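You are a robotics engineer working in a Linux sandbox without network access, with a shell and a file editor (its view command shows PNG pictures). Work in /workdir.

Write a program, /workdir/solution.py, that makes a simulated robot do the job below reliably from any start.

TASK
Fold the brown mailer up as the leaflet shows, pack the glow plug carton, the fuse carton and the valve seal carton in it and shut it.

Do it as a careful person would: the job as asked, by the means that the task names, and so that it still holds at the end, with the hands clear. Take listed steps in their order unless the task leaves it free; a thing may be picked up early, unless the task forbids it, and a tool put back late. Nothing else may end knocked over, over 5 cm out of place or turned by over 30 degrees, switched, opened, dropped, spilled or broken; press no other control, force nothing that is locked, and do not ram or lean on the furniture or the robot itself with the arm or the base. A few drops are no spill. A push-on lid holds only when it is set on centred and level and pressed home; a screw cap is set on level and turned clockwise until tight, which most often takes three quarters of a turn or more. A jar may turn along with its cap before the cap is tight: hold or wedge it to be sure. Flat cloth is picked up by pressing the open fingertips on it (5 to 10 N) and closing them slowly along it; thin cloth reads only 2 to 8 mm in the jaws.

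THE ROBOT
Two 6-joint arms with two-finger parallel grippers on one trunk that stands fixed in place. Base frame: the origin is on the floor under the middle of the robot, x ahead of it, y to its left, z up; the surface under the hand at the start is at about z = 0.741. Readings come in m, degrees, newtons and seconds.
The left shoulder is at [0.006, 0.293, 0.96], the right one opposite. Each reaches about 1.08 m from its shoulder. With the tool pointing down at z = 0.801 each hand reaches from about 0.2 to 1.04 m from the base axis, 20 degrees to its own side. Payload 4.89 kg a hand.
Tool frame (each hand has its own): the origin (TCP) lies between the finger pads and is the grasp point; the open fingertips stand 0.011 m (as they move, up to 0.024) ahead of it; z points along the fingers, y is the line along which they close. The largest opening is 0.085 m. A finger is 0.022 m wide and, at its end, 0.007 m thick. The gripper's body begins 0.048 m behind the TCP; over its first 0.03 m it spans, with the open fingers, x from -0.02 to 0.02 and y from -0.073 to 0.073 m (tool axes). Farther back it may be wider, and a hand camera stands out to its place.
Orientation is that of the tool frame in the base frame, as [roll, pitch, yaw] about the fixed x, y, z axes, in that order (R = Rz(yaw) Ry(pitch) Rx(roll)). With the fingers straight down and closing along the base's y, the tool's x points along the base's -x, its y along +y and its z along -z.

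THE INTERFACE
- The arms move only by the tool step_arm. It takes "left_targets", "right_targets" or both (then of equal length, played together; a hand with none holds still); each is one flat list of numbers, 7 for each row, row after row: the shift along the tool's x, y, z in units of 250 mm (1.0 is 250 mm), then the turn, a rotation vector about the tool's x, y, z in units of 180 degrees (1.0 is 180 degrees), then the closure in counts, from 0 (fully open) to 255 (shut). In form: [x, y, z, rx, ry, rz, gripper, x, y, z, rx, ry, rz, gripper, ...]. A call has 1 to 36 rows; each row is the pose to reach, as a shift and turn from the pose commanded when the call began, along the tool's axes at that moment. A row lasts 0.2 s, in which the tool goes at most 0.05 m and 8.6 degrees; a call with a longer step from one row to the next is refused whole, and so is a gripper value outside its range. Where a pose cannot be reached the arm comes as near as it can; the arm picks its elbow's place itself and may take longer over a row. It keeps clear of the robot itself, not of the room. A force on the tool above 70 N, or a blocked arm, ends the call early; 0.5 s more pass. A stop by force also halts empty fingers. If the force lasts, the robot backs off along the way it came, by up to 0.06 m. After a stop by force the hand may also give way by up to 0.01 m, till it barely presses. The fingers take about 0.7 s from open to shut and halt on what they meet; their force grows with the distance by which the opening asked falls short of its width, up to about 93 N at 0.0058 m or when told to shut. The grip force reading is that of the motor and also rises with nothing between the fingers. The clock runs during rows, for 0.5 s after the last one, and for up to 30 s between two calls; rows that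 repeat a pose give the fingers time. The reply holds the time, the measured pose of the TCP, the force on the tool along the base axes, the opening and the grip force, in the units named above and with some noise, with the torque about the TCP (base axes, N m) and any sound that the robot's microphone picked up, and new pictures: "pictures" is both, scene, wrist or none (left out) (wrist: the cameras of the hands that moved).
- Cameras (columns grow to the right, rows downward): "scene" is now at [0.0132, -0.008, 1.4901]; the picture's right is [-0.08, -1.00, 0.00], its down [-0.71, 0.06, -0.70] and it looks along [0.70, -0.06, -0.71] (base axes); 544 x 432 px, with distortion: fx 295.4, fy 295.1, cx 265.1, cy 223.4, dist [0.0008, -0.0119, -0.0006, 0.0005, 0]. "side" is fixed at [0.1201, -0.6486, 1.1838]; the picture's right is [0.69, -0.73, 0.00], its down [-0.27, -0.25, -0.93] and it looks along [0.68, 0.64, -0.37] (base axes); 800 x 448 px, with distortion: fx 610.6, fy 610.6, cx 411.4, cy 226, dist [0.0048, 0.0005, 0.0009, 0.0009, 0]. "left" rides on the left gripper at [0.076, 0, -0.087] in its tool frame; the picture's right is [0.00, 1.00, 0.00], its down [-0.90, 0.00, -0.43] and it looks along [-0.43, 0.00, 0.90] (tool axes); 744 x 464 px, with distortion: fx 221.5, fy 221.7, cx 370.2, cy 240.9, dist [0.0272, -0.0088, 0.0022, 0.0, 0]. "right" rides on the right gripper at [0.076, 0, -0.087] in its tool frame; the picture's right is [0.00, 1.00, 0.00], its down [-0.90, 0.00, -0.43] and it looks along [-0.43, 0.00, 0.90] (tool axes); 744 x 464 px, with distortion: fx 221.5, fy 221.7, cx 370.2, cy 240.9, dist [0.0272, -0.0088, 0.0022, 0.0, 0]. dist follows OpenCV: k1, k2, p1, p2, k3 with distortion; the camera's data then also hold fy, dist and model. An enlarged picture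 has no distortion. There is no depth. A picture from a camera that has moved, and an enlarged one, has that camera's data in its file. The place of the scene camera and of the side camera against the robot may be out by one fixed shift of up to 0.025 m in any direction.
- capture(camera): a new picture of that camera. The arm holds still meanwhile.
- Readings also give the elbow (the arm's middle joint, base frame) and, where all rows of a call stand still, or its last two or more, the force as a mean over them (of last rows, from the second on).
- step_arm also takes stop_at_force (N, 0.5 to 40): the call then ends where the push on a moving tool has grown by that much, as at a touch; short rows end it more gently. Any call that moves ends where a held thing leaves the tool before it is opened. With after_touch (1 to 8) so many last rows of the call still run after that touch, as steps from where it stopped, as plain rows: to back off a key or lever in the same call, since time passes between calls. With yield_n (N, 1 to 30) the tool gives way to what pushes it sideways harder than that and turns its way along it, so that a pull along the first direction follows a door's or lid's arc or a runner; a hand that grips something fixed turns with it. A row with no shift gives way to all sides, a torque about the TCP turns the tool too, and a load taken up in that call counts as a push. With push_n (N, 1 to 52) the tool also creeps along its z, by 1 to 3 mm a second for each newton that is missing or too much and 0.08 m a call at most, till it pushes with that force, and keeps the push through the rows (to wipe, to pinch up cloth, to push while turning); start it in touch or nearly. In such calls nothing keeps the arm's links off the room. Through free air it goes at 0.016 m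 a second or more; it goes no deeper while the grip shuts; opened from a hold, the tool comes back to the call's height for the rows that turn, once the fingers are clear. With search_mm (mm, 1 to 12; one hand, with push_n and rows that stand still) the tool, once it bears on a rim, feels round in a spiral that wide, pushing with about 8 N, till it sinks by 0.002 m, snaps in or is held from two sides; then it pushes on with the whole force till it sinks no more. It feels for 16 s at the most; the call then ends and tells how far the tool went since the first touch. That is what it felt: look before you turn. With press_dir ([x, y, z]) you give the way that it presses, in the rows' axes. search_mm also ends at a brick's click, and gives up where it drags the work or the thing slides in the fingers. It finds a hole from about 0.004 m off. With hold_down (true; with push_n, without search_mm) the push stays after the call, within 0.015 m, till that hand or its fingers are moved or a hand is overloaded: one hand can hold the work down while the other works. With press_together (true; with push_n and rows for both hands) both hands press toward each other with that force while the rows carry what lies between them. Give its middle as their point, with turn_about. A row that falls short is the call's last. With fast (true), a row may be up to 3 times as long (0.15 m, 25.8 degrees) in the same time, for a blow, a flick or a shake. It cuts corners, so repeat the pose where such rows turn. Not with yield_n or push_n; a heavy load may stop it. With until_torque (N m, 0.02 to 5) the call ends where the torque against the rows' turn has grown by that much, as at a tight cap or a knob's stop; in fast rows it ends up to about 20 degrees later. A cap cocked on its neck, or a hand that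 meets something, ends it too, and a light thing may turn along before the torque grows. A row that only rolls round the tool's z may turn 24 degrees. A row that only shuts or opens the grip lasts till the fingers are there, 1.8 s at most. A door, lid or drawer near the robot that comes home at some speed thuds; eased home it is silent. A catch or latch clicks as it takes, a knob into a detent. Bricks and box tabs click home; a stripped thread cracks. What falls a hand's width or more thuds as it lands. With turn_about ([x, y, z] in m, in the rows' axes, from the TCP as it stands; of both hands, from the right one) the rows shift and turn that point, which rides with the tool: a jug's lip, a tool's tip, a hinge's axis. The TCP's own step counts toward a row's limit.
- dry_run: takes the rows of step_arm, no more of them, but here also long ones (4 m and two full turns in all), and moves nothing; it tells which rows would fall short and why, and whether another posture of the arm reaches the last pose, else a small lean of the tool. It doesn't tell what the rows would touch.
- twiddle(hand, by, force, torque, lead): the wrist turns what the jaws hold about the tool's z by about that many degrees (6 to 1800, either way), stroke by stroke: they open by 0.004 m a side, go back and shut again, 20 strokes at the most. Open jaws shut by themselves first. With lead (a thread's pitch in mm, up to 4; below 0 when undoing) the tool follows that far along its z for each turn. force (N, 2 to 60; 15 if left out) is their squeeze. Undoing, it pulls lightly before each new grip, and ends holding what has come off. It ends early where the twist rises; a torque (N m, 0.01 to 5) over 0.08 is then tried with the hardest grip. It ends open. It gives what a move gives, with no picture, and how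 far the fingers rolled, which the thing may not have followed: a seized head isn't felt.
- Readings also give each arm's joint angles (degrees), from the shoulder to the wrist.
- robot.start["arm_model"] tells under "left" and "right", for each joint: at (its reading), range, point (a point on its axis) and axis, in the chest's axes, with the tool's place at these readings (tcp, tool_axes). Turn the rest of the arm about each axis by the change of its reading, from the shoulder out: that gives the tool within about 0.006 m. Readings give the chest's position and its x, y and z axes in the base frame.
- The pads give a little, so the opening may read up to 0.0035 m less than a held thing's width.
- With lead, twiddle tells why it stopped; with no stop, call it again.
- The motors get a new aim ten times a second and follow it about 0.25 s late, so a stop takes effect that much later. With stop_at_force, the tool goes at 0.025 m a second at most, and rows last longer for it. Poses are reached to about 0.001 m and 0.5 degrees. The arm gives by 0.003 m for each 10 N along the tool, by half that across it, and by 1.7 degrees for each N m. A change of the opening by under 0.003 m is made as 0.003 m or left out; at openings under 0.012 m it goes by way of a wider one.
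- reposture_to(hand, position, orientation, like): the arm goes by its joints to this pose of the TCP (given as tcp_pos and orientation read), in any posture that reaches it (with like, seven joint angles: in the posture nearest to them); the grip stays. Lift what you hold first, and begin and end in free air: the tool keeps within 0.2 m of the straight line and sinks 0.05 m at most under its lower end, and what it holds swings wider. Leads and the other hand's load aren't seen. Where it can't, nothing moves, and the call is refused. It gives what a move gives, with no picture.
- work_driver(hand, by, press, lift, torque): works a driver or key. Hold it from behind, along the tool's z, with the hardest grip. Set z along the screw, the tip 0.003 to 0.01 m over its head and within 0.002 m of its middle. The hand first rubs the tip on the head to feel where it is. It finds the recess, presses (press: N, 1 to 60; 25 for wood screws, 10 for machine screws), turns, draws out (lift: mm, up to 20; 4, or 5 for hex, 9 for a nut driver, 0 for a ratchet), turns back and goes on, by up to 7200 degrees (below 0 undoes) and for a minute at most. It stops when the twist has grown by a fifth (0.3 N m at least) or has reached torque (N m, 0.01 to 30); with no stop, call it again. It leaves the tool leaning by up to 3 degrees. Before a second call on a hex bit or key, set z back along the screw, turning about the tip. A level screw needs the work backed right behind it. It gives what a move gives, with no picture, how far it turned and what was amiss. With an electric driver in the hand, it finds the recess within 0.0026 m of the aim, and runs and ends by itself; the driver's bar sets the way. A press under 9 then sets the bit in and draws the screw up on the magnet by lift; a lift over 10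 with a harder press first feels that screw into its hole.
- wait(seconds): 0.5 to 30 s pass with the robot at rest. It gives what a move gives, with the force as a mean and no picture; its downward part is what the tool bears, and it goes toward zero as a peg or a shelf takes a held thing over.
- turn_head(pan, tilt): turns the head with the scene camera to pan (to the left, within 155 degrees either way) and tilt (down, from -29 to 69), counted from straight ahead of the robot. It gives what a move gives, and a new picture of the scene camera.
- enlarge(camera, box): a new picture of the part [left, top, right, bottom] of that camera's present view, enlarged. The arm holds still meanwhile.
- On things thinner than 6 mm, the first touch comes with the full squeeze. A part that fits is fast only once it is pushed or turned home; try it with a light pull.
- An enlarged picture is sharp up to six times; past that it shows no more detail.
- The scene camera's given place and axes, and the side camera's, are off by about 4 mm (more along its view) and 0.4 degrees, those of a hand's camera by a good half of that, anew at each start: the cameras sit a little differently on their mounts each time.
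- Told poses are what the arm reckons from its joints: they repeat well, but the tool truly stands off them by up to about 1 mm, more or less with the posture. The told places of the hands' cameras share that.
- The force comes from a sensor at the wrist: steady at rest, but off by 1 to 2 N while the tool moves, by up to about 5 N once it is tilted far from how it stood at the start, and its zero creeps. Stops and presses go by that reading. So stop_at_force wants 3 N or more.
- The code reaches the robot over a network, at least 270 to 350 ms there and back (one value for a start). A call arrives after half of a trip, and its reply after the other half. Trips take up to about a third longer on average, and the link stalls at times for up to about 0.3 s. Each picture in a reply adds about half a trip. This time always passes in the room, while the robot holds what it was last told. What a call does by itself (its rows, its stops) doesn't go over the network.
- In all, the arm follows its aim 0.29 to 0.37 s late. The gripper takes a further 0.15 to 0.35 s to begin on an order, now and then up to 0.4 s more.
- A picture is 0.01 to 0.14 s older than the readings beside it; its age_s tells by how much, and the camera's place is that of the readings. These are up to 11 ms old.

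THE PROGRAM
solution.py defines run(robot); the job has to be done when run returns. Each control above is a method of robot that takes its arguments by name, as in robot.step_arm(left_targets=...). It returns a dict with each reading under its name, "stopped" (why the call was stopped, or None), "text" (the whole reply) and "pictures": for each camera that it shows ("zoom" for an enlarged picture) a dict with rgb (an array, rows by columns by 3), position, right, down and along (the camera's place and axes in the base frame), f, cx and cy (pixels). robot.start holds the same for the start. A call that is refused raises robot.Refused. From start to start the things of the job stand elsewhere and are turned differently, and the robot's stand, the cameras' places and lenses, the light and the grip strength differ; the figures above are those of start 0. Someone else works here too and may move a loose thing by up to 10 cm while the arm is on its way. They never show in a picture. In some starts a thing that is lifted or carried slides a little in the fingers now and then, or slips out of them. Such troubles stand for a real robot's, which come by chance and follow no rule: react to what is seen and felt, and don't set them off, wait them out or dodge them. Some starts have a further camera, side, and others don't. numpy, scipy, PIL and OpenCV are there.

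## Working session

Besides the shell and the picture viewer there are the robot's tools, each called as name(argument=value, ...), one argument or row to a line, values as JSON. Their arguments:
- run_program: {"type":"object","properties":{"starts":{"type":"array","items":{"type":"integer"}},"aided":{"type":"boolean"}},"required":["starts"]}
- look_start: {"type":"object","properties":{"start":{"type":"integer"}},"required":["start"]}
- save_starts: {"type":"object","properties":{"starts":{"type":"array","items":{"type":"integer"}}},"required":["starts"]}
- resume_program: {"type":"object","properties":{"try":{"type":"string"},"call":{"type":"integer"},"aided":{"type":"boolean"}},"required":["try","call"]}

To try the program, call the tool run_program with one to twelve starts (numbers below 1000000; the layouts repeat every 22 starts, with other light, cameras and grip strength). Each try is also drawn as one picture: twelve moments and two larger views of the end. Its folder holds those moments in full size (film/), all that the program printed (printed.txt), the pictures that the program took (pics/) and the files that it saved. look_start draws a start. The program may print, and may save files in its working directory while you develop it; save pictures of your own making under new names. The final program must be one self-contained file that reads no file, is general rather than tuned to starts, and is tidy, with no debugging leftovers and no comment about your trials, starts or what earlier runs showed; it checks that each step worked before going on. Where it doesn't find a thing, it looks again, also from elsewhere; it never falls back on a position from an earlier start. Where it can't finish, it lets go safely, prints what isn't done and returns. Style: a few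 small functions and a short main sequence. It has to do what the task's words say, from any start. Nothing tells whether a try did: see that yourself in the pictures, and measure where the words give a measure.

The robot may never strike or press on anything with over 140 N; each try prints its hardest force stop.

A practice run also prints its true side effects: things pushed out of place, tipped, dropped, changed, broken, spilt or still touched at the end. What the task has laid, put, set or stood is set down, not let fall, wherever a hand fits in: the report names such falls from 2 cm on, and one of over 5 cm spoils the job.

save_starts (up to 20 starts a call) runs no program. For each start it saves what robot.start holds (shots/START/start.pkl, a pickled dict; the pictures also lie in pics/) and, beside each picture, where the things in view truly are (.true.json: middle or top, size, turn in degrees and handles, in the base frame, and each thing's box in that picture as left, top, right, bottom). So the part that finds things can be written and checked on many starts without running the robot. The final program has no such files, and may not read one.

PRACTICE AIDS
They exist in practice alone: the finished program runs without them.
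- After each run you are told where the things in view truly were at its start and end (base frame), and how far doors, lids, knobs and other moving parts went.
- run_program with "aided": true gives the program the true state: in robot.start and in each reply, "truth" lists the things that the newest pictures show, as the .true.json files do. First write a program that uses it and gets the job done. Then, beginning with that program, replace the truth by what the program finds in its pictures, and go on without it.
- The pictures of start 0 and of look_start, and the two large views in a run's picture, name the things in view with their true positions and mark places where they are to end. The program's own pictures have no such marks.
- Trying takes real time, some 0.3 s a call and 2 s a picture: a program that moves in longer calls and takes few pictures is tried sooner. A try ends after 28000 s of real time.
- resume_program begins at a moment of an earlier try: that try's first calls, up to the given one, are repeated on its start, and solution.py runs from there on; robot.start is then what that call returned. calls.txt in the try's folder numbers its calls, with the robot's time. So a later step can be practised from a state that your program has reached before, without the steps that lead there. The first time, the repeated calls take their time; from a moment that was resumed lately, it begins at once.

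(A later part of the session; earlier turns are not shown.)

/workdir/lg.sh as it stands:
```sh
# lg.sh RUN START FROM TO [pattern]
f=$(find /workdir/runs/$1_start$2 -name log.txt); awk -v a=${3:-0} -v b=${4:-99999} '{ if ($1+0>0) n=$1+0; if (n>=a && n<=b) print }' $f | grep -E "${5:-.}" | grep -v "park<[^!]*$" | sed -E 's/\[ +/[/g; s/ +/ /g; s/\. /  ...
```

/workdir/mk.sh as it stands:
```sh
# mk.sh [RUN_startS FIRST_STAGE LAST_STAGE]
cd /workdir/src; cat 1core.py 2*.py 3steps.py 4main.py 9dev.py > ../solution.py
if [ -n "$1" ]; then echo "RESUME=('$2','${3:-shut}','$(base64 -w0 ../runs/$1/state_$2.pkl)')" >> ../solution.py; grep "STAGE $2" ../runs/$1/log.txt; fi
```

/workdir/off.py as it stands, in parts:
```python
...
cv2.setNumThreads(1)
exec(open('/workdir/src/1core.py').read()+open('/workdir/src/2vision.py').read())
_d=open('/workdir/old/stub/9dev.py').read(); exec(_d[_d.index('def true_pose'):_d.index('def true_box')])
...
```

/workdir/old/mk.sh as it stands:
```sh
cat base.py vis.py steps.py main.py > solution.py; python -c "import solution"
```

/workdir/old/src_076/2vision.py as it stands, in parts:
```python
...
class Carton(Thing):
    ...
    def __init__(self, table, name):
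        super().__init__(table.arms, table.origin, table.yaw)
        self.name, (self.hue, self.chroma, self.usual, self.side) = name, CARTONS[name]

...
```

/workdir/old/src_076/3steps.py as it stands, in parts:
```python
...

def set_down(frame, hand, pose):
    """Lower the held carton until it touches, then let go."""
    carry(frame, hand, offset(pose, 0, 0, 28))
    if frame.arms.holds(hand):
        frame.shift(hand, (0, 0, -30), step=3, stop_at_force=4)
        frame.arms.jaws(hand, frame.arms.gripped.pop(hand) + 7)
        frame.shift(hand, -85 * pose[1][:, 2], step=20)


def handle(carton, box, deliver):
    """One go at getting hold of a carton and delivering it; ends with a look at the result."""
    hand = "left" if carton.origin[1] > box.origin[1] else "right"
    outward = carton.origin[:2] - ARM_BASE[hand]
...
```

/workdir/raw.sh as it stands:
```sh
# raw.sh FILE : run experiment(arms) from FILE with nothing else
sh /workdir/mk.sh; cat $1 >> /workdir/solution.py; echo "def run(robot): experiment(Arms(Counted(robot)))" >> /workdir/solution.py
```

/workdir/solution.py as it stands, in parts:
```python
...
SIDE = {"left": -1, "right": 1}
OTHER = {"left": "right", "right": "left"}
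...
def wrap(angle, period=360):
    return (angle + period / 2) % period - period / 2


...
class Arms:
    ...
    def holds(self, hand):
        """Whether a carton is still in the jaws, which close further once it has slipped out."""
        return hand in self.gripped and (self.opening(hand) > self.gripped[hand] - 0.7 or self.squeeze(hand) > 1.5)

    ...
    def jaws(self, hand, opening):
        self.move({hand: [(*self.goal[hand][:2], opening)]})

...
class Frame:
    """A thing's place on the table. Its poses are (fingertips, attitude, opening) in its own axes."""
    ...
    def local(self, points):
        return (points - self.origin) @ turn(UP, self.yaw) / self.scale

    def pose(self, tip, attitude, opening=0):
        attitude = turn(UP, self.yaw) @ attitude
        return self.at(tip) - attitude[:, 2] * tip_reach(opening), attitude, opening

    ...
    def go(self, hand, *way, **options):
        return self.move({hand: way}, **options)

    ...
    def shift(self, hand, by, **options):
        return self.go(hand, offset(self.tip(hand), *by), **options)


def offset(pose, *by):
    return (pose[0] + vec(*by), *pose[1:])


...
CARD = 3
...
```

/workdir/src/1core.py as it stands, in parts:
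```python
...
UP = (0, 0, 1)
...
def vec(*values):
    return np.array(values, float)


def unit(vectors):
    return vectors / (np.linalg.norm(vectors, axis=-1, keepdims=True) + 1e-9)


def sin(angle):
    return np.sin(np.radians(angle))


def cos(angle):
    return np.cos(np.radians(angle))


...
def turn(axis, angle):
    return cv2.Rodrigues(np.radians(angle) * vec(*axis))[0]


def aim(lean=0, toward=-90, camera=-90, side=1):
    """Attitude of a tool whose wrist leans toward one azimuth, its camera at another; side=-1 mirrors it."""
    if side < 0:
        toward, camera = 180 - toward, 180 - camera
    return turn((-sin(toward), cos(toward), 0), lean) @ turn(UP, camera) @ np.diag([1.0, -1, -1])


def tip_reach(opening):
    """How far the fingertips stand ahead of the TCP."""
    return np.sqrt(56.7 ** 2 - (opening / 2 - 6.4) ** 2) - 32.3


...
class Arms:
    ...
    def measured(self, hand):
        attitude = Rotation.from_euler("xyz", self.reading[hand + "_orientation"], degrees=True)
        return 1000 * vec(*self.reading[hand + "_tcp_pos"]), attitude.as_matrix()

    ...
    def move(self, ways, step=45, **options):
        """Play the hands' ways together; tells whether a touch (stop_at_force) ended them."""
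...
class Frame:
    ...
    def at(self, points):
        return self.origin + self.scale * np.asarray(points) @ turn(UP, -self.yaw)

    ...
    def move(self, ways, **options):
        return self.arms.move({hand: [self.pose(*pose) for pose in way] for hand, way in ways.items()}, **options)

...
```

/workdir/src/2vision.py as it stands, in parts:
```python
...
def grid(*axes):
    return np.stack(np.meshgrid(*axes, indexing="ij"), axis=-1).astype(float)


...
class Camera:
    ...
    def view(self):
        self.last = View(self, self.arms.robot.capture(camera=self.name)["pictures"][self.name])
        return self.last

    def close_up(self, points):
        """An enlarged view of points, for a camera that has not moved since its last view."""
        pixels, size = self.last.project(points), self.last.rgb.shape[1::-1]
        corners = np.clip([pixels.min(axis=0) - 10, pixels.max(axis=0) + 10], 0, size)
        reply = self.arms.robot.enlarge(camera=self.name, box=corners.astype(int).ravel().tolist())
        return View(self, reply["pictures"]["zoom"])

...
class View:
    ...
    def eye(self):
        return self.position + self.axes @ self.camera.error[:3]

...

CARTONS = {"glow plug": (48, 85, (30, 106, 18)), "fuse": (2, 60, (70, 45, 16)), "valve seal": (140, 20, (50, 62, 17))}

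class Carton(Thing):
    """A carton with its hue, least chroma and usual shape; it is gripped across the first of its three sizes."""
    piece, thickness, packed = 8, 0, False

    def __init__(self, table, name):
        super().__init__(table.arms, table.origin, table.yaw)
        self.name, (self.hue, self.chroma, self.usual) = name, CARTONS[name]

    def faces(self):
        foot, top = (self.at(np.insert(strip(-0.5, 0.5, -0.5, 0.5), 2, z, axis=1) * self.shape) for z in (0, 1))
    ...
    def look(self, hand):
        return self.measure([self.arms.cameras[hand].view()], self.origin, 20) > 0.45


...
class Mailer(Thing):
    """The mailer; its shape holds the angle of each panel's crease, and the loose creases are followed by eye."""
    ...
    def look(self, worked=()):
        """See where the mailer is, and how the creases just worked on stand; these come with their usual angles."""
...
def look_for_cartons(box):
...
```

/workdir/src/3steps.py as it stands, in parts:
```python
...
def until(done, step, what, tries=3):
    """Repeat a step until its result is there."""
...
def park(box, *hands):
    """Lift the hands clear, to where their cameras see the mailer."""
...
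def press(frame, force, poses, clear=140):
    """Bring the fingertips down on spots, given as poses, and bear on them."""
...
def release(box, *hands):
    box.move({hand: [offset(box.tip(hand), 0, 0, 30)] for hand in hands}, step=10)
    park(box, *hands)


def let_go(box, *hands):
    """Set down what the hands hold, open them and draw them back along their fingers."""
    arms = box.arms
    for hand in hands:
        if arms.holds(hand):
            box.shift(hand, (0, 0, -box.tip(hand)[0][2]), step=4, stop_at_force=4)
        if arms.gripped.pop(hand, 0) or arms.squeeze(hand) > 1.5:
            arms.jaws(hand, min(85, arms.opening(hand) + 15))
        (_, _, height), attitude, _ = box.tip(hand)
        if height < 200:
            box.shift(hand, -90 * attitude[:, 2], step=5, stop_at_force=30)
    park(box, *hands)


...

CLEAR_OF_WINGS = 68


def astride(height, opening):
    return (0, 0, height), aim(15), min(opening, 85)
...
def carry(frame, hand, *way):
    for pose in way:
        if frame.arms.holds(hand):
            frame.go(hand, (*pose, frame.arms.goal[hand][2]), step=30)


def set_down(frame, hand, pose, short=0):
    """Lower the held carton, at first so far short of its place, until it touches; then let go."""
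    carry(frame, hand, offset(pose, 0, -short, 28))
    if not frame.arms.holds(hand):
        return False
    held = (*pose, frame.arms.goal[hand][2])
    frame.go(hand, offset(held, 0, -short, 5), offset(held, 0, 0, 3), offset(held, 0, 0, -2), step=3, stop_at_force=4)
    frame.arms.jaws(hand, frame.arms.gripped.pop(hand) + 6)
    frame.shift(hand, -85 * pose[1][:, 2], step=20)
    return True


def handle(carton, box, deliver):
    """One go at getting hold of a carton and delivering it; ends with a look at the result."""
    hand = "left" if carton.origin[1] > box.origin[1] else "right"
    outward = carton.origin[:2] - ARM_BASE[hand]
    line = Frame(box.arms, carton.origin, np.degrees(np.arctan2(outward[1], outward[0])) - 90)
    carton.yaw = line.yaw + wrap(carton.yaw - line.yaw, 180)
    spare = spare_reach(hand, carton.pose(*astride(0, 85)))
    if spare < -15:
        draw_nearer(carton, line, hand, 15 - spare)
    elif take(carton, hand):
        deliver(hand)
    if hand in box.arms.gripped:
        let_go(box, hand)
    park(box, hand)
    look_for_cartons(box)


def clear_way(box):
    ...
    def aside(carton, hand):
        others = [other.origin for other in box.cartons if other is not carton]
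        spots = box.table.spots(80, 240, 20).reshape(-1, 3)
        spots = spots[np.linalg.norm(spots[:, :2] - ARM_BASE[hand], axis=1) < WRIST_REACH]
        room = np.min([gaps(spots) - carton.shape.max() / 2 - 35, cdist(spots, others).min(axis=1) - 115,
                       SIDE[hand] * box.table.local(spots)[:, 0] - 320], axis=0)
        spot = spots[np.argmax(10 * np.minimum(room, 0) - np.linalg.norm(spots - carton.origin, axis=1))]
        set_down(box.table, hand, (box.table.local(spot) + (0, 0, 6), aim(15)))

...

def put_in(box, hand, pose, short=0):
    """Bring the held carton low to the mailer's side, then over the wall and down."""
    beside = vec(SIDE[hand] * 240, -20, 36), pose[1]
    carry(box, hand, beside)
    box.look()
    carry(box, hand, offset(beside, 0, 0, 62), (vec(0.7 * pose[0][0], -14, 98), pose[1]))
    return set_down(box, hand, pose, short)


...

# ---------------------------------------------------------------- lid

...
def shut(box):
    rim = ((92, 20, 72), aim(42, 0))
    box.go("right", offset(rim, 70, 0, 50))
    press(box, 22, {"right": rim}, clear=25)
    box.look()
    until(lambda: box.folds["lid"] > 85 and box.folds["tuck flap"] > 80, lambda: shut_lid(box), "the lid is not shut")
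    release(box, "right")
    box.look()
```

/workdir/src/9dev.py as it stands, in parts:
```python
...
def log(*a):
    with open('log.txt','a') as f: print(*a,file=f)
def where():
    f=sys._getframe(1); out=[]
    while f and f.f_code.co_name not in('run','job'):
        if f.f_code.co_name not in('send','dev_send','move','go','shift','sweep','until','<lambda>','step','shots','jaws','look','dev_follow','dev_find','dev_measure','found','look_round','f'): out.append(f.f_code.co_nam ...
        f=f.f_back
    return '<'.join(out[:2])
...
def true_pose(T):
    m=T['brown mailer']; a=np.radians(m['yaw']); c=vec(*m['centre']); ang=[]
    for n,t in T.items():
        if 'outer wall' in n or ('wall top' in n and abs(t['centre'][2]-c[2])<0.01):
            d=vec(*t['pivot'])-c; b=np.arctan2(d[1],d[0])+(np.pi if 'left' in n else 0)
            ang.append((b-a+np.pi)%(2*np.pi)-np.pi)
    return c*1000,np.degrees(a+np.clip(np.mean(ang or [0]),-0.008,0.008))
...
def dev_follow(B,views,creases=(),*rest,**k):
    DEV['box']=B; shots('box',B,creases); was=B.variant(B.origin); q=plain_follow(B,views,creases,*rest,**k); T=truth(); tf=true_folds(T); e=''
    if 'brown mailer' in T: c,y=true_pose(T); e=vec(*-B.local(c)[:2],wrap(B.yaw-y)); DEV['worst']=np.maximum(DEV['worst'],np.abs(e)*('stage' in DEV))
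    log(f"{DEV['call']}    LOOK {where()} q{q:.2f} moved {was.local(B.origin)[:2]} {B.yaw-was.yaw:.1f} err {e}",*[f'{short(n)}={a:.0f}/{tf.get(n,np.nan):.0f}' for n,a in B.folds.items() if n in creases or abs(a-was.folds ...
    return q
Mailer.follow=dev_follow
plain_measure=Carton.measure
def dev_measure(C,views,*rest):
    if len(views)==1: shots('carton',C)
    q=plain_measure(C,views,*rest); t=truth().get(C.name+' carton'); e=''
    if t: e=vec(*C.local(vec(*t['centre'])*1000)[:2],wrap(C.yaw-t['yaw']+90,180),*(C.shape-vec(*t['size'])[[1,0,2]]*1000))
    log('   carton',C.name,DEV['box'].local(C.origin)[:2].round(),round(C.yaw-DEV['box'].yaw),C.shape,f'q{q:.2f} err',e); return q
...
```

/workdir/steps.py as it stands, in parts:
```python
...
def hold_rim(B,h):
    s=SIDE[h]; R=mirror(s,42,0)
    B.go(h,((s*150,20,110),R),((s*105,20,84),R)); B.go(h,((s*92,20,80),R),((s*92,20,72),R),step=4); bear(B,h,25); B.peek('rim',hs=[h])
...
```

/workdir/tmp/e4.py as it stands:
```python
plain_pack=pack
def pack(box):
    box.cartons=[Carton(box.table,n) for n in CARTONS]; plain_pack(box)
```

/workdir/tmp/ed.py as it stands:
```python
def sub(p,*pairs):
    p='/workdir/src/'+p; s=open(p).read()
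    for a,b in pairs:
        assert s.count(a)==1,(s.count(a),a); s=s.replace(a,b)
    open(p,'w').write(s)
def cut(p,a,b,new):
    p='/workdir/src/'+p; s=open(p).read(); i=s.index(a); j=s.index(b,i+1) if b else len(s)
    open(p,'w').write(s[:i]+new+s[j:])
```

resume_program(
  try="076_start182",
  call=251,
  aided=true,
)

```text
start 182: the program ran to its end; ended at 633 s after 42 calls; force stops 0; side effects: none; picture: runs/079_start182/film.png
truly, at the start (base frame, m): brown mailer middle [0.735, 0.075, 0.734], turned -86.0 degrees; glow plug carton middle [0.943, 0.32, 0.741], turned -5.0 degrees; brown mailer inside top [0.739, 0.076, 0.735], turned -86.0 degrees; fuse carton middle [0.864, -0.173, 0.741], turned 132.0 degrees; valve seal carton middle [0.694, -0.278, 0.741], turned 106.0 degrees; brown mailer left front ear middle [0.637, 0.189, 0.734], turned to -0.0 degrees (shut 90.0, open 0.0); brown mailer left outer wall middle [0.726, 0.208, 0.734], turned to -0.0 degrees (shut 90.0, open 0.0); brown mailer left wall top middle [0.723, 0.246, 0.734], turned to 0.0 degrees (shut 90.0, open 0.0); brown mailer front wall middle [0.644, 0.069, 0.734], turned to 0.0 degrees (shut 90.0, open 0.0); brown mailer left inner wall middle [0.721, 0.283, 0.734], turned to 0.0 degrees (shut 90.0, open 0.0); brown mailer right front ear middle [0.653, -0.05, 0.734], turned to -0.0 degrees (shut 90.0, open 0.0); brown mailer left back ear middle [0.816, 0.201, 0.734], turned to 0.0 degrees (shut 90.0, open 0.0); brown mailer right inner wall middle [0.749, -0.132, 0.734], turned to 0.0 degrees (shut 90.0, open 0.0); brown mailer right wall top middle [0.746, -0.095, 0.734], turned to 0.0 degrees (shut 90.0, open 0.0); brown mailer back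 wall middle [0.826, 0.082, 0.734], turned to -0.0 degrees (shut 90.0, open 0.0); brown mailer right outer wall middle [0.744, -0.057, 0.734], turned to -0.0 degrees (shut 90.0, open 0.0)
truly, at the end (base frame, m): brown mailer middle [0.682, 0.058, 0.734], turned -89.0 degrees; glow plug carton middle [0.943, 0.32, 0.741], turned -5.0 degrees; brown mailer inside top [0.686, 0.058, 0.735], turned -89.0 degrees; fuse carton middle [0.811, -0.294, 0.741], turned -179.0 degrees; valve seal carton middle [0.694, -0.278, 0.741], turned 106.0 degrees; brown mailer left lid wing middle [0.738, 0.172, 0.858], turned to -0.4 degrees (shut 90.0, open 0.0); brown mailer right lid wing middle [0.743, -0.054, 0.858], turned to 1.3 degrees (shut 90.0, open 0.0); brown mailer left wall top middle [0.679, 0.153, 0.803], turned to 93.7 degrees (shut 90.0, open 0.0); brown mailer right wall top middle [0.684, -0.037, 0.803], turned to 92.7 degrees (shut 90.0, open 0.0); brown mailer left front ear middle [0.647, 0.152, 0.767], turned to 89.5 degrees (shut 90.0, open 0.0); brown mailer left outer wall middle [0.679, 0.156, 0.769], turned to 89.6 degrees (shut 90.0, open 0.0); brown mailer right front ear middle [0.652, -0.038, 0.767], turned to 89.5 degrees (shut 90.0, open 0.0); brown mailer left inner wall middle [0.679, 0.149, 0.768], turned to 85.7 degrees (shut 90.0, open 0.0); brown mailer right outer wall middle [0.684, -0.041, 0.769], turned to 89.6 degrees (shut 90.0, open 0.0); brown mailer right inner wall middle [0.684, -0.034, 0.769], turned to 86.7 degrees (shut 90.0, open 0.0); brown mailer left back ear middle [0.711, 0.154, 0.767], turned to 89.5 degrees (shut 90.0, open 0.0)
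truly, parts that move: brown mailer left front ear turns from 90 (shut) to 0 (open) degrees: -0 at the start, -0 to 89.5 on the way, 89.5 at the end; brown mailer left outer wall turns from 90 (shut) to 0 (open) degrees: -0 at the start, -0 to 89.6 on the way, 89.6 at the end; brown mailer left wall top turns from 90 (shut) to 0 (open) degrees: 0 at the start, 0 to 93.8 on the way, 93.7 at the end; brown mailer front wall turns from 90 (shut) to 0 (open) degrees: 0 at the start, 0 to 89.5 on the way, 89.1 at the end; brown mailer left inner wall turns from 90 (shut) to 0 (open) degrees: 0 at the start, 0 to 85.7 on the way, 85.7 at the end; brown mailer right front ear turns from 90 (shut) to 0 (open) degrees: -0 at the start, -0 to 89.5 on the way, 89.5 at the end; brown mailer left back ear turns from 90 (shut) to 0 (open) degrees: 0 at the start, 0 to 89.5 on the way, 89.5 at the end; brown mailer right inner wall turns from 90 (shut) to 0 (open) degrees: 0 at the start, 0 to 86.7 on the way, 86.7 at the end
0 [ 0.8  0.2 29.7] F [ 0.7 -0.1  7.1] line through [-39.  -42.3  72. ]
1 [ 0.4 26.6 38. ] F [0.2 0.4 1.3] line through [-29.4 -25.3  72. ]
2 [-0.4 20.4 38. ] F [0.5 0.3 0.3] line through [-205.7 -119.1   72. ]
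3 [-0.  19.6 21.7] F [-0.7  0.1  4.6] line through [ 10.3 -47.2  72. ]
4 [ 0.3 27.1 21.8] F [-1.   0.8  3.9] line through [ 27.6 -48.2  72. ]
5 [ 0.5  0.2 14.5] F [ 0.5 -0.1  2.8] line through [ 2.4 13.8 72. ]
6 [-0.6 26.7 31.3] F [ 0.1 -0.4 -0.3] line through [  29.9 -249.8   72. ]
None 293 [0. 0. 0.] l=-2 tf=0 llw=0 rlw=0
```

```bash
cd /workdir && cat > tmp/e5.py <<'E'
def experiment(A):
    cam=A.cameras['scene']; v=cam.view(); eye=v.eye(); ims=[]
    p=vec(600,60,1000); d=unit(p-eye); z=unit(vec(0,0,-1)-d*(d@vec(0,0,-1)))
    for w,roll in((37,0),(76,0),(37,-90)):
        x=-d; R=np.column_stack([x,np.cross(z,x),z])@turn(UP,-roll)
        A.move({'left':[(p,R,w)]*4}); P,R=A.measured('left'); tip=P+R[:,2]*tip_reach(w)
        ax=R[:,1] if roll==0 else R[:,0]
        G=grid(np.arange(170,-10,-0.33333),np.arange(-110,110,0.33333)); pts=tip+G[...,1:]*ax-G[...,:1]*R[:,2]
        c=cam.close_up(pts.reshape(-1,3)); im=np.clip(255*(np.nan_to_num(c.at(c.rgb,pts))/255)**0.55,0,255).astype(np.uint8).copy()
        for k in range(-100,101,20): cv2.line(im,(330+3*k,0),(330+3*k,540),(255,255,0),1); cv2.putText(im,str(k),(332+3*k,535),0,0.4,(255,0,0))
        for k in range(0,170,20): cv2.line(im,(0,510-3*k),(660,510-3*k),(255,255,0),1); cv2.putText(im,str(k),(2,508-3*k),0,0.4,(255,0,0))
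        ims.append(im)
    cv2.imwrite('probe.png',np.hstack(ims)[...,::-1])
E
sh raw.sh tmp/e5.py
```

```text
(no output)
```

resume_program(
  try="076_start182",
  call=1,
)

```text
start 182: the program ran to its end; ended at 14 s after 7 calls; force stops 0; side effects: none; picture: runs/080_start182/film.png
truly, at the start (base frame, m): brown mailer middle [0.735, 0.075, 0.734], turned -86.0 degrees; glow plug carton middle [0.943, 0.32, 0.741], turned -5.0 degrees; brown mailer inside top [0.739, 0.076, 0.735], turned -86.0 degrees; fuse carton middle [0.864, -0.173, 0.741], turned 132.0 degrees; valve seal carton middle [0.694, -0.278, 0.741], turned 106.0 degrees; brown mailer left front ear middle [0.637, 0.189, 0.734], turned to -0.0 degrees (shut 90.0, open 0.0); brown mailer left outer wall middle [0.726, 0.208, 0.734], turned to -0.0 degrees (shut 90.0, open 0.0); brown mailer left wall top middle [0.723, 0.246, 0.734], turned to 0.0 degrees (shut 90.0, open 0.0); brown mailer front wall middle [0.644, 0.069, 0.734], turned to 0.0 degrees (shut 90.0, open 0.0); brown mailer left inner wall middle [0.721, 0.283, 0.734], turned to 0.0 degrees (shut 90.0, open 0.0); brown mailer right front ear middle [0.653, -0.05, 0.734], turned to -0.0 degrees (shut 90.0, open 0.0); brown mailer left back ear middle [0.816, 0.201, 0.734], turned to 0.0 degrees (shut 90.0, open 0.0); brown mailer right inner wall middle [0.749, -0.132, 0.734], turned to 0.0 degrees (shut 90.0, open 0.0); brown mailer right wall top middle [0.746, -0.095, 0.734], turned to 0.0 degrees (shut 90.0, open 0.0); brown mailer back wall middle [0.826, 0.082, 0.734], turned to -0.0 degrees (shut 90.0, open 0.0); brown mailer right outer wall middle [0.744, -0.057, 0.734], turned to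 -0.0 degrees (shut 90.0, open 0.0)
truly, at the end (base frame, m): brown mailer middle [0.735, 0.075, 0.734], turned -86.0 degrees; glow plug carton middle [0.943, 0.32, 0.741], turned -5.0 degrees; brown mailer inside top [0.739, 0.076, 0.735], turned -86.0 degrees; fuse carton middle [0.864, -0.173, 0.741], turned 132.0 degrees; valve seal carton middle [0.694, -0.278, 0.741], turned 106.0 degrees; brown mailer front wall middle [0.644, 0.069, 0.734], turned to 0.0 degrees (shut 90.0, open 0.0); brown mailer right front ear middle [0.653, -0.05, 0.734], turned to -0.0 degrees (shut 90.0, open 0.0); brown mailer left front ear middle [0.637, 0.189, 0.734], turned to -0.0 degrees (shut 90.0, open 0.0); brown mailer right outer wall middle [0.744, -0.057, 0.734], turned to -0.0 degrees (shut 90.0, open 0.0); brown mailer left outer wall middle [0.726, 0.208, 0.734], turned to -0.0 degrees (shut 90.0, open 0.0); brown mailer right wall top middle [0.746, -0.095, 0.734], turned to 0.0 degrees (shut 90.0, open 0.0); brown mailer left wall top middle [0.723, 0.246, 0.734], turned to 0.0 degrees (shut 90.0, open 0.0); brown mailer back wall middle [0.826, 0.082, 0.734], turned to -0.0 degrees (shut 90.0, open 0.0); brown mailer right inner wall middle [0.749, -0.132, 0.734], turned to 0.0 degrees (shut 90.0, open 0.0); brown mailer right back ear middle [0.832, -0.038, 0.734], turned to 0.0 degrees (shut 90.0, open 0.0); brown mailer left inner wall middle [0.721, 0.283, 0.734], turned to 0.0 degrees (shut 90.0, open 0.0)
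truly, parts that move: brown mailer left front ear turns from 90 (shut) to 0 (open) degrees: -0 at the start, -0 to -0 on the way, -0 at the end; brown mailer left outer wall turns from 90 (shut) to 0 (open) degrees: -0 at the start, -0 to -0 on the way, -0 at the end; brown mailer left wall top turns from 90 (shut) to 0 (open) degrees: 0 at the start, 0 to 0 on the way, 0 at the end; brown mailer front wall turns from 90 (shut) to 0 (open) degrees: 0 at the start, 0 to 0 on the way, 0 at the end; brown mailer left inner wall turns from 90 (shut) to 0 (open) degrees: 0 at the start, 0 to 0 on the way, 0 at the end; brown mailer right front ear turns from 90 (shut) to 0 (open) degrees: -0 at the start, -0 to -0 on the way, -0 at the end; brown mailer left back ear turns from 90 (shut) to 0 (open) degrees: 0 at the start, 0 to 0 on the way, 0 at the end; brown mailer right inner wall turns from 90 (shut) to 0 (open) degrees: 0 at the start, 0 to 0 on the way, 0 at the end
```

View /workdir/runs/080_start182/probe.png

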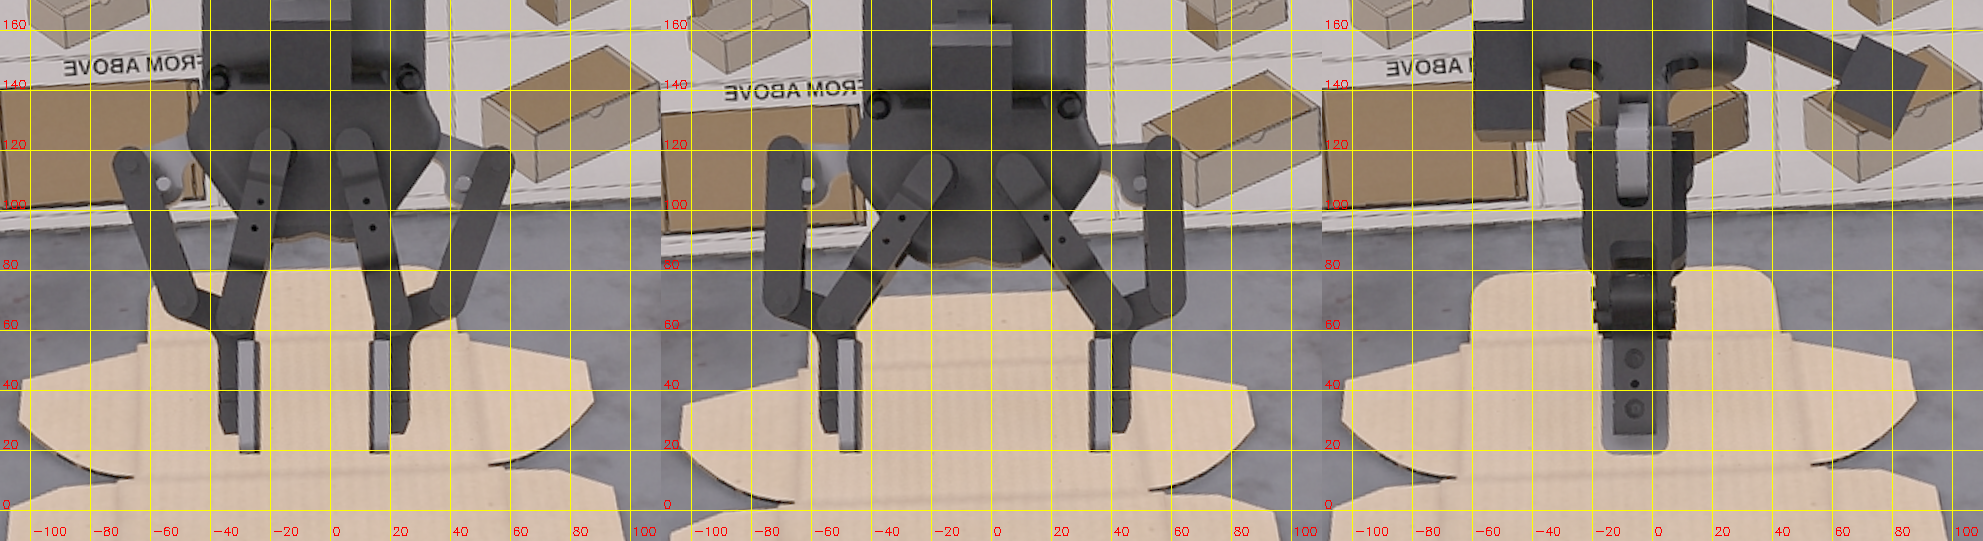

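```bash
cd /workdir && cat > tmp/fit.py <<'E'
import sys; sys.path.insert(0,'/workdir')
exec(open('/workdir/src/1core.py').read())
np.set_printoptions(precision=1,suppress=True)
def cloud(w):
    h=w/2; drv=np.interp(w,(0,37,76,85),(63.5,66.5,70,69)); top=np.interp(w,(37,76),(97,100)); P=[]
    # (y, d, half x)
    prof=[(h,0,11),(h+7,0,11),(h+13.5,8,7.5),(h+13.5,39,11),(h+28,45,13),(h+31,50,13),(drv,top,13),(drv-5,top+6,13)]
    inner=[(h+13,45,17),(19,np.interp(w,(37,76),(102,94)),19.5),(42,110,19.5),(38,125,38),(38,250,38)]
    for pr in prof,inner:
        for a,b in zip(pr,pr[1:]):
            for y,d,x in np.linspace(a,b,25):
                P+=[(sx*x,sy*y,-d) for sx in(-1,1) for sy in(-1,1)] if x<30 else [(x*cos(t),x*sin(t),-d) for t in range(0,360,30)]
    return np.array(P)
def clearance(P):
    u,v,z=P.T
    return dict(lid=(55-v).min(),front=np.where(z>70,np.hypot(z-70,np.maximum(v+55,0)),v+55).min(),side=np.where(z>72,np.hypot(z-72,np.maximum(90-abs(u),0)),90-abs(u)).min(),floor=z.min()-3)
def carton(shape,grip): return (np.array([(a,b,c) for a in(-.5,.5) for b in(-.5,.5) for c in(0,1)])*shape-(0,0,grip))@aim(15)
if __name__=='__main__':
    G=cloud(38); C=carton((32,114,18),6); A=np.vstack([G,C])
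    for psi in (0,15,20,25,30,35,40):
        best=None
        for t in range(-6,26,2):
            for pitch in range(-8,9,2):
                R=turn(UP,psi)@turn((1,0,0),t)@aim(15+pitch,0,0,-1); P=A@R.T
                c=53-P[:,1].max(); bad=P[:,1]+c<-53
                z=max(3-P[:,2].min(),(72-P[bad,2]).max() if bad.any() else 0)
                fall=z+(C@R.T)[:,2].mean()-12
                if best is None or fall<best[0]: best=(fall,t,pitch,c,z)
        print(psi,np.array(best))
E
python3 tmp/fit.py
```

```text
0 [18.8 20.  -8.  22.4 28. ]
15 [21.1 16.  -6.  17.8 30.2]
20 [20.5 14.  -6.  15.3 29.6]
25 [19.3 12.  -8.  12.  28.4]
30 [15.7  8.  -6.   8.9 24.8]
35 [ 8.8 -2.   4.   6.8 17.8]
40 [ 1.6 -6.   0.   2.6 10.6]
```

```bash
cd /workdir && cat > tmp/fit2.py <<'E'
import sys; sys.path.insert(0,'/workdir/tmp')
from fit import *
def show(n,P): print(n,{k:round(v,1) for k,v in clearance(P).items()})
for sh in (32,114,18),(30,106,18):
  for psi in 40,43,46:
    for t in (0,-3,-6):
        R=turn(UP,psi)@turn((1,0,0),t)@aim(15,0,0,-1); G=cloud(sh[0]+6)@R.T+(0,0,8); C=carton(sh,5)@R.T+(0,0,8)
        g,c=clearance(G),clearance(C)
        low=G[G[:,2]<71]
        print(sh,psi,t,'hand v in',round(-55-low[:,1].min(),1),round(g['lid'],1),'carton',round(-c['front'],1),round(c['lid'],1))
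for sh,s,v in ((76,49,17),1,-1),((65,42,17),1,3),((54,67,18),-1,-12),((46,57,18),-1,-5):
    for t in (8,11,14,17):
        R=turn((0,1,0),-s*t)@aim(15); p=vec(s*(68-sh[0]/2),v,8+sh[0]/2*sin(t))
        show((sh,t),cloud(sh[0]+6)@R.T+p)
E
python3 tmp/fit2.py
```

```text
(32, 114, 18) 40 0 hand v in 7.4 12.1 carton -6.1 6.1
(32, 114, 18) 40 -3 hand v in 4.1 8.2 carton -5.9 5.6
(32, 114, 18) 40 -6 hand v in 0.1 4.6 carton -5.8 5.1
(32, 114, 18) 43 0 hand v in 6.6 14.9 carton -4.4 4.4
(32, 114, 18) 43 -3 hand v in 3.4 11.2 carton -4.2 3.9
(32, 114, 18) 43 -6 hand v in -0.5 7.7 carton -4.1 3.5
(32, 114, 18) 46 0 hand v in 5.7 17.8 carton -2.9 2.9
(32, 114, 18) 46 -3 hand v in 2.6 14.3 carton -2.7 2.4
(32, 114, 18) 46 -6 hand v in -1.1 11.0 carton -2.6 2.0
(30, 106, 18) 40 0 hand v in 6.9 12.2 carton -9.4 9.4
(30, 106, 18) 40 -3 hand v in 3.5 8.4 carton -9.3 8.9
(30, 106, 18) 40 -6 hand v in -0.5 4.7 carton -9.1 8.5
(30, 106, 18) 43 0 hand v in 6.1 15.0 carton -7.9 7.9
(30, 106, 18) 43 -3 hand v in 2.9 11.3 carton -7.7 7.4
(30, 106, 18) 43 -6 hand v in -1.0 7.8 carton -7.6 7.0
(30, 106, 18) 46 0 hand v in 5.2 17.9 carton -6.5 6.5
(30, 106, 18) 46 -3 hand v in 2.1 14.4 carton -6.3 6.0
(30, 106, 18) 46 -6 hand v in -1.7 11.1 carton -6.1 5.6
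((76, 49, 17), 8) {'lid': np.float64(45.4), 'front': np.float64(17.6), 'side': np.float64(-5.0), 'floor': np.float64(0.8)}
((76, 49, 17), 11) {'lid': np.float64(45.4), 'front': np.float64(17.6), 'side': np.float64(-1.7), 'floor': np.float64(0.3)}
((76, 49, 17), 14) {'lid': np.float64(45.4), 'front': np.float64(17.4), 'side': np.float64(2.9), 'floor': np.float64(-0.2)}
((76, 49, 17), 17) {'lid': np.float64(45.4), 'front': np.float64(17.2), 'side': np.float64(8.0), 'floor': np.float64(-0.6)}
((65, 42, 17), 8) {'lid': np.float64(41.4), 'front': np.float64(21.4), 'side': np.float64(-5.1), 'floor': np.float64(0.8)}
((65, 42, 17), 11) {'lid': np.float64(41.4), 'front': np.float64(21.2), 'side': np.float64(-2.2), 'floor': np.float64(0.3)}
((65, 42, 17), 14) {'lid': np.float64(41.4), 'front': np.float64(21.0), 'side': np.float64(1.9), 'floor': np.float64(-0.2)}
((65, 42, 17), 17) {'lid': np.float64(41.4), 'front': np.float64(20.8), 'side': np.float64(6.0), 'floor': np.float64(-0.6)}
((54, 67, 18), 8) {'lid': np.float64(56.4), 'front': np.float64(7.0), 'side': np.float64(-5.3), 'floor': np.float64(0.8)}
((54, 67, 18), 11) {'lid': np.float64(56.4), 'front': np.float64(6.7), 'side': np.float64(-2.3), 'floor': np.float64(0.3)}
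((54, 67, 18), 14) {'lid': np.float64(56.4), 'front': np.float64(6.4), 'side': np.float64(0.9), 'floor': np.float64(-0.2)}
((54, 67, 18), 17) {'lid': np.float64(56.4), 'front': np.float64(6.2), 'side': np.float64(4.9), 'floor': np.float64(-0.6)}
((46, 57, 18), 8) {'lid': np.float64(49.4), 'front': np.float64(13.5), 'side': np.float64(-5.9), 'floor': np.float64(0.8)}
((46, 57, 18), 11) {'lid': np.float64(49.4), 'front': np.float64(13.3), 'side': np.float64(-2.5), 'floor': np.float64(0.3)}
((46, 57, 18), 14) {'lid': np.float64(49.4), 'front': np.float64(13.0), 'side': np.float64(0.6), 'floor': np.float64(-0.2)}
((46, 57, 18), 17) {'lid': np.float64(49.4), 'front': np.float64(12.7), 'side': np.float64(4.1), 'floor': np.float64(-0.6)}
```

```bash
cd /workdir && python3 - <<'E'
import sys; sys.path.insert(0,'tmp')
from ed import *
sub('3steps.py',('CLEAR_OF_WINGS = 68\n\n\n',''),
 ('set_down(box.table, hand, (box.table.local(spot)','set_down(box.table, hand, (box.table.local(spot)'))
cut('3steps.py','def set_down(','def handle(','''def set_down(frame, hand, pose):
    """Lower the held carton until it touches, then let go. Tells whether it was still held."""
    carry(frame, hand, offset(pose, 0, 0, 28))
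    if not frame.arms.holds(hand):
        return False
    frame.shift(hand, (0, 0, -30), step=3, stop_at_force=4)
    frame.arms.jaws(hand, frame.arms.gripped.pop(hand) + 6)
    frame.shift(hand, -85 * pose[1][:, 2], step=20)
    return True


''')
cut('3steps.py','def put_in(','# ---------------------------------------------------------------- lid','''def square_up(box, hand, width):
    """Push the slanting long carton round till it lies along the back wall."""
    start = vec(-40 * SIDE[hand], -28, CARD + 7), aim(3)
    box.go(hand, *[offset(start, 0, 0, 85)] * 4, offset(start, 0, 0, 35))
    box.go(hand, start, ((0, 44 - width, CARD + 7), aim(15)), step=4, stop_at_force=5)
    box.shift(hand, (0, -4, 0))
    box.shift(hand, (0, -20, 85), step=20)


def put_in(carton, box, hand):
    """The long carton goes to the back and the short ones in front of it; a twist keeps the knuckles off the walls."""
    side, half = carton.side, carton.shape[0] / 2
    if side:
        level, spot = aim(15), vec(side * (68 - half), -15, CARD + 5 + half * sin(15))
        twist = turn((0, 1, 0), -15 * side)
    else:
        level, spot = aim(15, 0, 0, SIDE[hand]), vec(-22 * SIDE[hand], 3.5, CARD + 6)
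        twist = turn(UP, -41 * SIDE[hand]) @ turn((1, 0, 0), -5)
    beside = vec(SIDE[hand] * 240, -20, 36), level
    carry(box, hand, beside)
    box.look()
    carry(box, hand, offset(beside, 0, 0, 62), ((spot[0], -15, 98), level))
    if set_down(box, hand, (spot, twist @ level)) and not side:
        square_up(box, hand, carton.shape[0])


def pack(box):
    look_for_cartons(box)
    for carton in box.cartons:
        until(lambda: carton.packed, lambda: handle(carton, box, lambda hand: put_in(carton, box, hand)),
              f"the {carton.name} carton is not packed", tries=7)


''')
sub('2vision.py',('CARTONS = {"glow plug": (48, 85, (30, 106, 18)), "fuse": (2, 60, (70, 45, 16)), "valve seal": (140, 20, (50, 62, 17))}',
'CARTONS = {"glow plug": (48, 85, (30, 106, 18), 0), "fuse": (2, 60, (70, 45, 16), 1),\n           "valve seal": (140, 20, (50, 62, 17), -1)}'),
('"""A carton with its hue, least chroma and usual shape; it is gripped across the first of its three sizes."""','"""A carton with its hue, least chroma, usual shape (gripped across the first size) and its side in the mailer."""'),
('(self.hue, self.chroma, self.usual) =','(self.hue, self.chroma, self.usual, self.side) ='))
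sub('9dev.py',("if t: e=vec(*C.local(vec(*t['centre'])*1000)[:2],wrap(C.yaw-t['yaw']+90,180),*(C.shape-vec(*t['size'])[[1,0,2]]*1000))",
"if t: e=vec(*C.local(vec(*t['centre'])*1000)[:2],wrap(C.yaw-t['yaw']+90*(C.name!='fuse'),180),*(C.shape-vec(*t['size'])[[0,1,2] if C.name=='fuse' else [1,0,2]]*1000))"),
("    return q\nMailer.follow=dev_follow","""    if 'brown mailer' in T and len(B.locked)==2:
        F=Frame(None,*true_pose(T)); ins=[f"{n[0]}{F.local(vec(*t['centre'])*1000).round()+(0,0,1.5)} y{wrap(t['yaw']-F.yaw,180):.0f} t{t['tilt']}" for n,t in T.items() if 'carton' in n and abs(F.local(vec(*t['centre'])*1000)[0])<95]
        if ins: log('   inside',*ins)
    return q
Mailer.follow=dev_follow"""))
E
cat tmp/ed.py; sh mk.sh 076_start182 pack shut; cat tmp/e4.py >> solution.py
```

```text
def sub(p,*pairs):
    p='/workdir/src/'+p; s=open(p).read()
    for a,b in pairs:
        assert s.count(a)==1,(s.count(a),a); s=s.replace(a,b)
    open(p,'w').write(s)
def cut(p,a,b,new):
    p='/workdir/src/'+p; s=open(p).read(); i=s.index(a); j=s.index(b,i+1) if b else len(s)
    open(p,'w').write(s[:i]+new+s[j:])
251 ==== STAGE pack
```

resume_program(
  try="076_start182",
  call=251,
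  aided=true,
)

```text
start 182: the program ran to its end; ended at 994 s after 217 calls; force stops 0; side effects: none; picture: runs/081_start182/film.png
truly, at the start (base frame, m): brown mailer middle [0.735, 0.075, 0.734], turned -86.0 degrees; glow plug carton middle [0.943, 0.32, 0.741], turned -5.0 degrees; brown mailer inside top [0.739, 0.076, 0.735], turned -86.0 degrees; fuse carton middle [0.864, -0.173, 0.741], turned 132.0 degrees; valve seal carton middle [0.694, -0.278, 0.741], turned 106.0 degrees; brown mailer left front ear middle [0.637, 0.189, 0.734], turned to -0.0 degrees (shut 90.0, open 0.0); brown mailer left outer wall middle [0.726, 0.208, 0.734], turned to -0.0 degrees (shut 90.0, open 0.0); brown mailer left wall top middle [0.723, 0.246, 0.734], turned to 0.0 degrees (shut 90.0, open 0.0); brown mailer front wall middle [0.644, 0.069, 0.734], turned to 0.0 degrees (shut 90.0, open 0.0); brown mailer left inner wall middle [0.721, 0.283, 0.734], turned to 0.0 degrees (shut 90.0, open 0.0); brown mailer right front ear middle [0.653, -0.05, 0.734], turned to -0.0 degrees (shut 90.0, open 0.0); brown mailer left back ear middle [0.816, 0.201, 0.734], turned to 0.0 degrees (shut 90.0, open 0.0); brown mailer right inner wall middle [0.749, -0.132, 0.734], turned to 0.0 degrees (shut 90.0, open 0.0); brown mailer right wall top middle [0.746, -0.095, 0.734], turned to 0.0 degrees (shut 90.0, open 0.0); brown mailer back wall middle [0.826, 0.082, 0.734], turned to -0.0 degrees (shut 90.0, open 0.0); brown mailer right outer wall middle [0.744, -0.057, 0.734], turned to -0.0 degrees (shut 90.0, open 0.0)
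truly, at the end (base frame, m): brown mailer middle [0.682, 0.172, 0.734], turned -90.0 degrees; fuse carton middle [0.662, 0.137, 0.744], turned 93.0 degrees; valve seal carton middle [0.662, 0.231, 0.755], turned -178.0 degrees; brown mailer left wall top middle [0.682, 0.267, 0.803], turned to 92.6 degrees (shut 90.0, open 0.0); brown mailer right wall top middle [0.681, 0.077, 0.803], turned to 91.7 degrees (shut 90.0, open 0.0); brown mailer left front ear middle [0.651, 0.267, 0.767], turned to 89.5 degrees (shut 90.0, open 0.0); brown mailer left outer wall middle [0.682, 0.27, 0.769], turned to 89.6 degrees (shut 90.0, open 0.0); brown mailer right front ear middle [0.649, 0.077, 0.767], turned to 89.5 degrees (shut 90.0, open 0.0); brown mailer left lid wing middle [0.684, 0.259, 0.775], turned to 89.2 degrees (shut 90.0, open 0.0); brown mailer right outer wall middle [0.681, 0.073, 0.769], turned to 89.6 degrees (shut 90.0, open 0.0); brown mailer left inner wall middle [0.682, 0.263, 0.769], turned to 86.8 degrees (shut 90.0, open 0.0); brown mailer right inner wall middle [0.681, 0.08, 0.769], turned to 87.7 degrees (shut 90.0, open 0.0); brown mailer right lid wing middle [0.683, 0.089, 0.775], turned to 98.4 degrees (shut 90.0, open 0.0); brown mailer left back ear middle [0.713, 0.267, 0.766], turned to 89.5 degrees (shut 90.0, open 0.0); brown mailer lid middle [0.682, 0.172, 0.801], turned to 91.2 degrees (shut 90.0, open 0.0); brown mailer front wall middle [0.625, 0.172, 0.768], turned to 89.3 degrees (shut 90.0, open 0.0)
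truly, parts that move: brown mailer left front ear turns from 90 (shut) to 0 (open) degrees: -0 at the start, -0 to 89.7 on the way, 89.5 at the end; brown mailer left outer wall turns from 90 (shut) to 0 (open) degrees: -0 at the start, -0 to 90.1 on the way, 89.6 at the end; brown mailer left wall top turns from 90 (shut) to 0 (open) degrees: 0 at the start, 0 to 93.8 on the way, 92.6 at the end; brown mailer front wall turns from 90 (shut) to 0 (open) degrees: 0 at the start, 0 to 89.6 on the way, 89.3 at the end; brown mailer left inner wall turns from 90 (shut) to 0 (open) degrees: 0 at the start, 0 to 86.8 on the way, 86.8 at the end; brown mailer right front ear turns from 90 (shut) to 0 (open) degrees: -0 at the start, -0 to 89.5 on the way, 89.5 at the end; brown mailer left back ear turns from 90 (shut) to 0 (open) degrees: 0 at the start, 0 to 89.7 on the way, 89.5 at the end; brown mailer right inner wall turns from 90 (shut) to 0 (open) degrees: 0 at the start, 0 to 87.8 on the way, 87.7 at the end
shut 468 [0.8 0.8 0.9]
```

```bash
cd /workdir && sh lg.sh 081 182 0 9999 "set_down|square|inside|area|LOOK look_for|STAGE"
```

```text
251 ==== STAGE pack
255 LOOK look_for_cartons<pack q0.53 moved [-0.1 0.8] 0.1 err [-0.2 0.8 -0.5]
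284 611s carry<set_down | l [22.3 3.7 37.8] F[-1 -1 0] w31.2 g6
285 614s set_down<put_in | l [22.6 3.6 9.1] F[-1 0 3] w31.2 g5
286 615s set_down<put_in | l [22.6 3.8 8.8] F[-1 0 1] w37.2 g0
287 617s set_down<put_in | l [1.1 -5.4 90 ] F[-1 0 0] w37.2 g0
288 621s square_up<put_in | l [40.9 -28 45.7] F[-1 0 2]
289 627s square_up<put_in | l [0.5 12.4 11.3] F[0 -1 2]
290 628s square_up<put_in | l [1.1 8.8 11.2] F[-1 -1 2]
291 630s square_up<put_in | l [0.5 -11.5 96.1] F[0 -1 1]
296 LOOK look_for_cartons<handle q0.52 moved [-9.8 19 ] -0.2 err [-0.3 0.2 -0.6]
 inside g[2 20 11.5] y21 t0
 carton glow plug area in box 2053
 inside g[2 20 11.5] y21 t0
341 732s carry<set_down | r [33.4 -14.8 44.1] F[0 0 -1] w69.6 g3
342 734s set_down<put_in | r [33.2 -14.5 29.6] F[1 -1 -1] w69.6 g4 !! STOP stopped in row 8 (right hand): the force on the tool changed by ASKED; the commanded pose now lies on the row's line, as far along as t
343 736s set_down<put_in | r [33.1 -15.1 31.8] F[1 0 0] w76.4 g0
344 737s set_down<put_in | r [21.6 -26.3 75 ] F[1 -1 -1] w76.4 g0 !! right hand out of reach, approached as far as the arm can: row 3 (row 3: the arm would meet the other arm; short by 0.005 m and 0.0 degrees)
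349 LOOK look_for_cartons<handle q0.42 moved [-1 0.1] 0.2 err [-0.8 -0 -0.5]
 inside g[1 20 11.5] y21 t0 f[35 -21 18.5] y2 t22
 carton fuse area in box 966
 inside g[1 20 11.5] y21 t0 f[35 -21 18.5] y2 t22
378 803s carry<set_down | r [-44.3 -14.7 42.6] F[0 -1 0] w48.4 g5
379 805s set_down<put_in | r [-44.4 -14 29.2] F[1 -1 0] w48.4 g5 !! STOP stopped in row 7 (right hand): the force on the tool changed by ASKED; the commanded pose now lies on the row's line, as far along as the
380 806s set_down<put_in | r [-44.2 -14.2 30.4] F[0 -1 0] w54.0 g0
381 809s set_down<put_in | r [-22.5 -36.6 109.7] F[0 0 -1] w54.0 g0
386 LOOK look_for_cartons<handle q0.53 moved [-0.6 0 ] 0.2 err [-0.6 0.2 -0.6]
 inside g[1 20 11.5] y21 t0 f[35 -20 11.5] y4 t0 v[-62 -17 21.5] y-87 t20
 carton valve seal area in box 162
386 ==== STAGE fold_lid_flaps
 inside g[2 20 11.5] y21 t0 f[35 -19 11.5] y4 t0 v[-63 -16 21.5] y-87 t20
 inside g[2 20 11.5] y20 t0 f[35 -19 11.5] y4 t0 v[-63 -17 22.5] y-88 t20
 inside g[2 20 11.5] y20 t0 f[35 -19 11.5] y4 t0 v[-63 -17 22.5] y-88 t20
 inside g[2 20 11.5] y20 t0 f[35 -19 11.5] y4 t0 v[-63 -17 21.5] y-88 t20
 inside g[2 20 11.5] y20 t0 f[35 -19 11.5] y3 t0 v[-63 -17 21.5] y-88 t20
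 inside g[2 20 11.5] y20 t0 f[35 -20 11.5] y3 t0 v[-63 -18 21.5] y-88 t20
 inside g[3 20 11.5] y20 t0 f[35 -19 11.5] y3 t0 v[-63 -17 21.5] y-89 t19
445 ==== STAGE shut
 inside g[3 20 11.5] y20 t0 f[35 -19 11.5] y3 t0 v[-63 -17 21.5] y-89 t19
 inside g[3 20 11.5] y20 t0 f[35 -20 11.5] y3 t0 v[-59 -20 22.5] y-87 t21
 inside g[3 20 11.5] y20 t0 f[35 -20 11.5] y3 t0 v[-59 -20 22.5] y-88 t21
```

```bash
cd /workdir && python3 - <<'E'
import sys; sys.path.insert(0,'tmp')
from ed import *
sub('3steps.py',
('''def let_go(box, *hands):''','''def hold_rim(box, hand):
    """Bear on a finished side wall from outside, which leaves the opening free."""
    rim = (SIDE[hand] * 92, 20, 72), aim(42, 0, side=SIDE[hand])
    box.go(hand, offset(rim, SIDE[hand] * 70, 0, 50))
    press(box, 22, {hand: rim}, clear=25)
    box.look()


def let_go(box, *hands):'''),
('''    rim = ((92, 20, 72), aim(42, 0))
    box.go("right", offset(rim, 70, 0, 50))
    press(box, 22, {"right": rim}, clear=25)
    box.look()
''','''    hold_rim(box, "right")
'''),
('''    start = vec(-40 * SIDE[hand], -28, CARD + 7), aim(3)
    box.go(hand, *[offset(start, 0, 0, 85)] * 4, offset(start, 0, 0, 35))
    box.go(hand, start, ((0, 44 - width, CARD + 7), aim(15)), step=4, stop_at_force=5)
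    box.shift(hand, (0, -4, 0))
    box.shift(hand, (0, -20, 85), step=20)
''','''    start = vec(-34 * SIDE[hand], -28, CARD + 7), aim(3)
    park(box, hand)
    hold_rim(box, OTHER[hand])
    box.go(hand, offset(start, 0, 0, 110), offset(start, 0, 0, 35))
    box.go(hand, start, ((12 * SIDE[hand], 45 - width, CARD + 7), aim(15)), step=4, stop_at_force=5)
    box.shift(hand, (0, -4, 0))
    box.shift(hand, (0, -20, 85), step=20)
    release(box, OTHER[hand])
'''),
('vec(-22 * SIDE[hand], 3.5','vec(-16 * SIDE[hand], 3.5'),
('''    carry(box, hand, beside)
    box.look()''','''    park(box, OTHER[hand])
    carry(box, hand, beside)
    box.look()'''))
E
sh mk.sh 076_start182 pack shut; cat tmp/e4.py >> solution.py
```

```text
251 ==== STAGE pack
```

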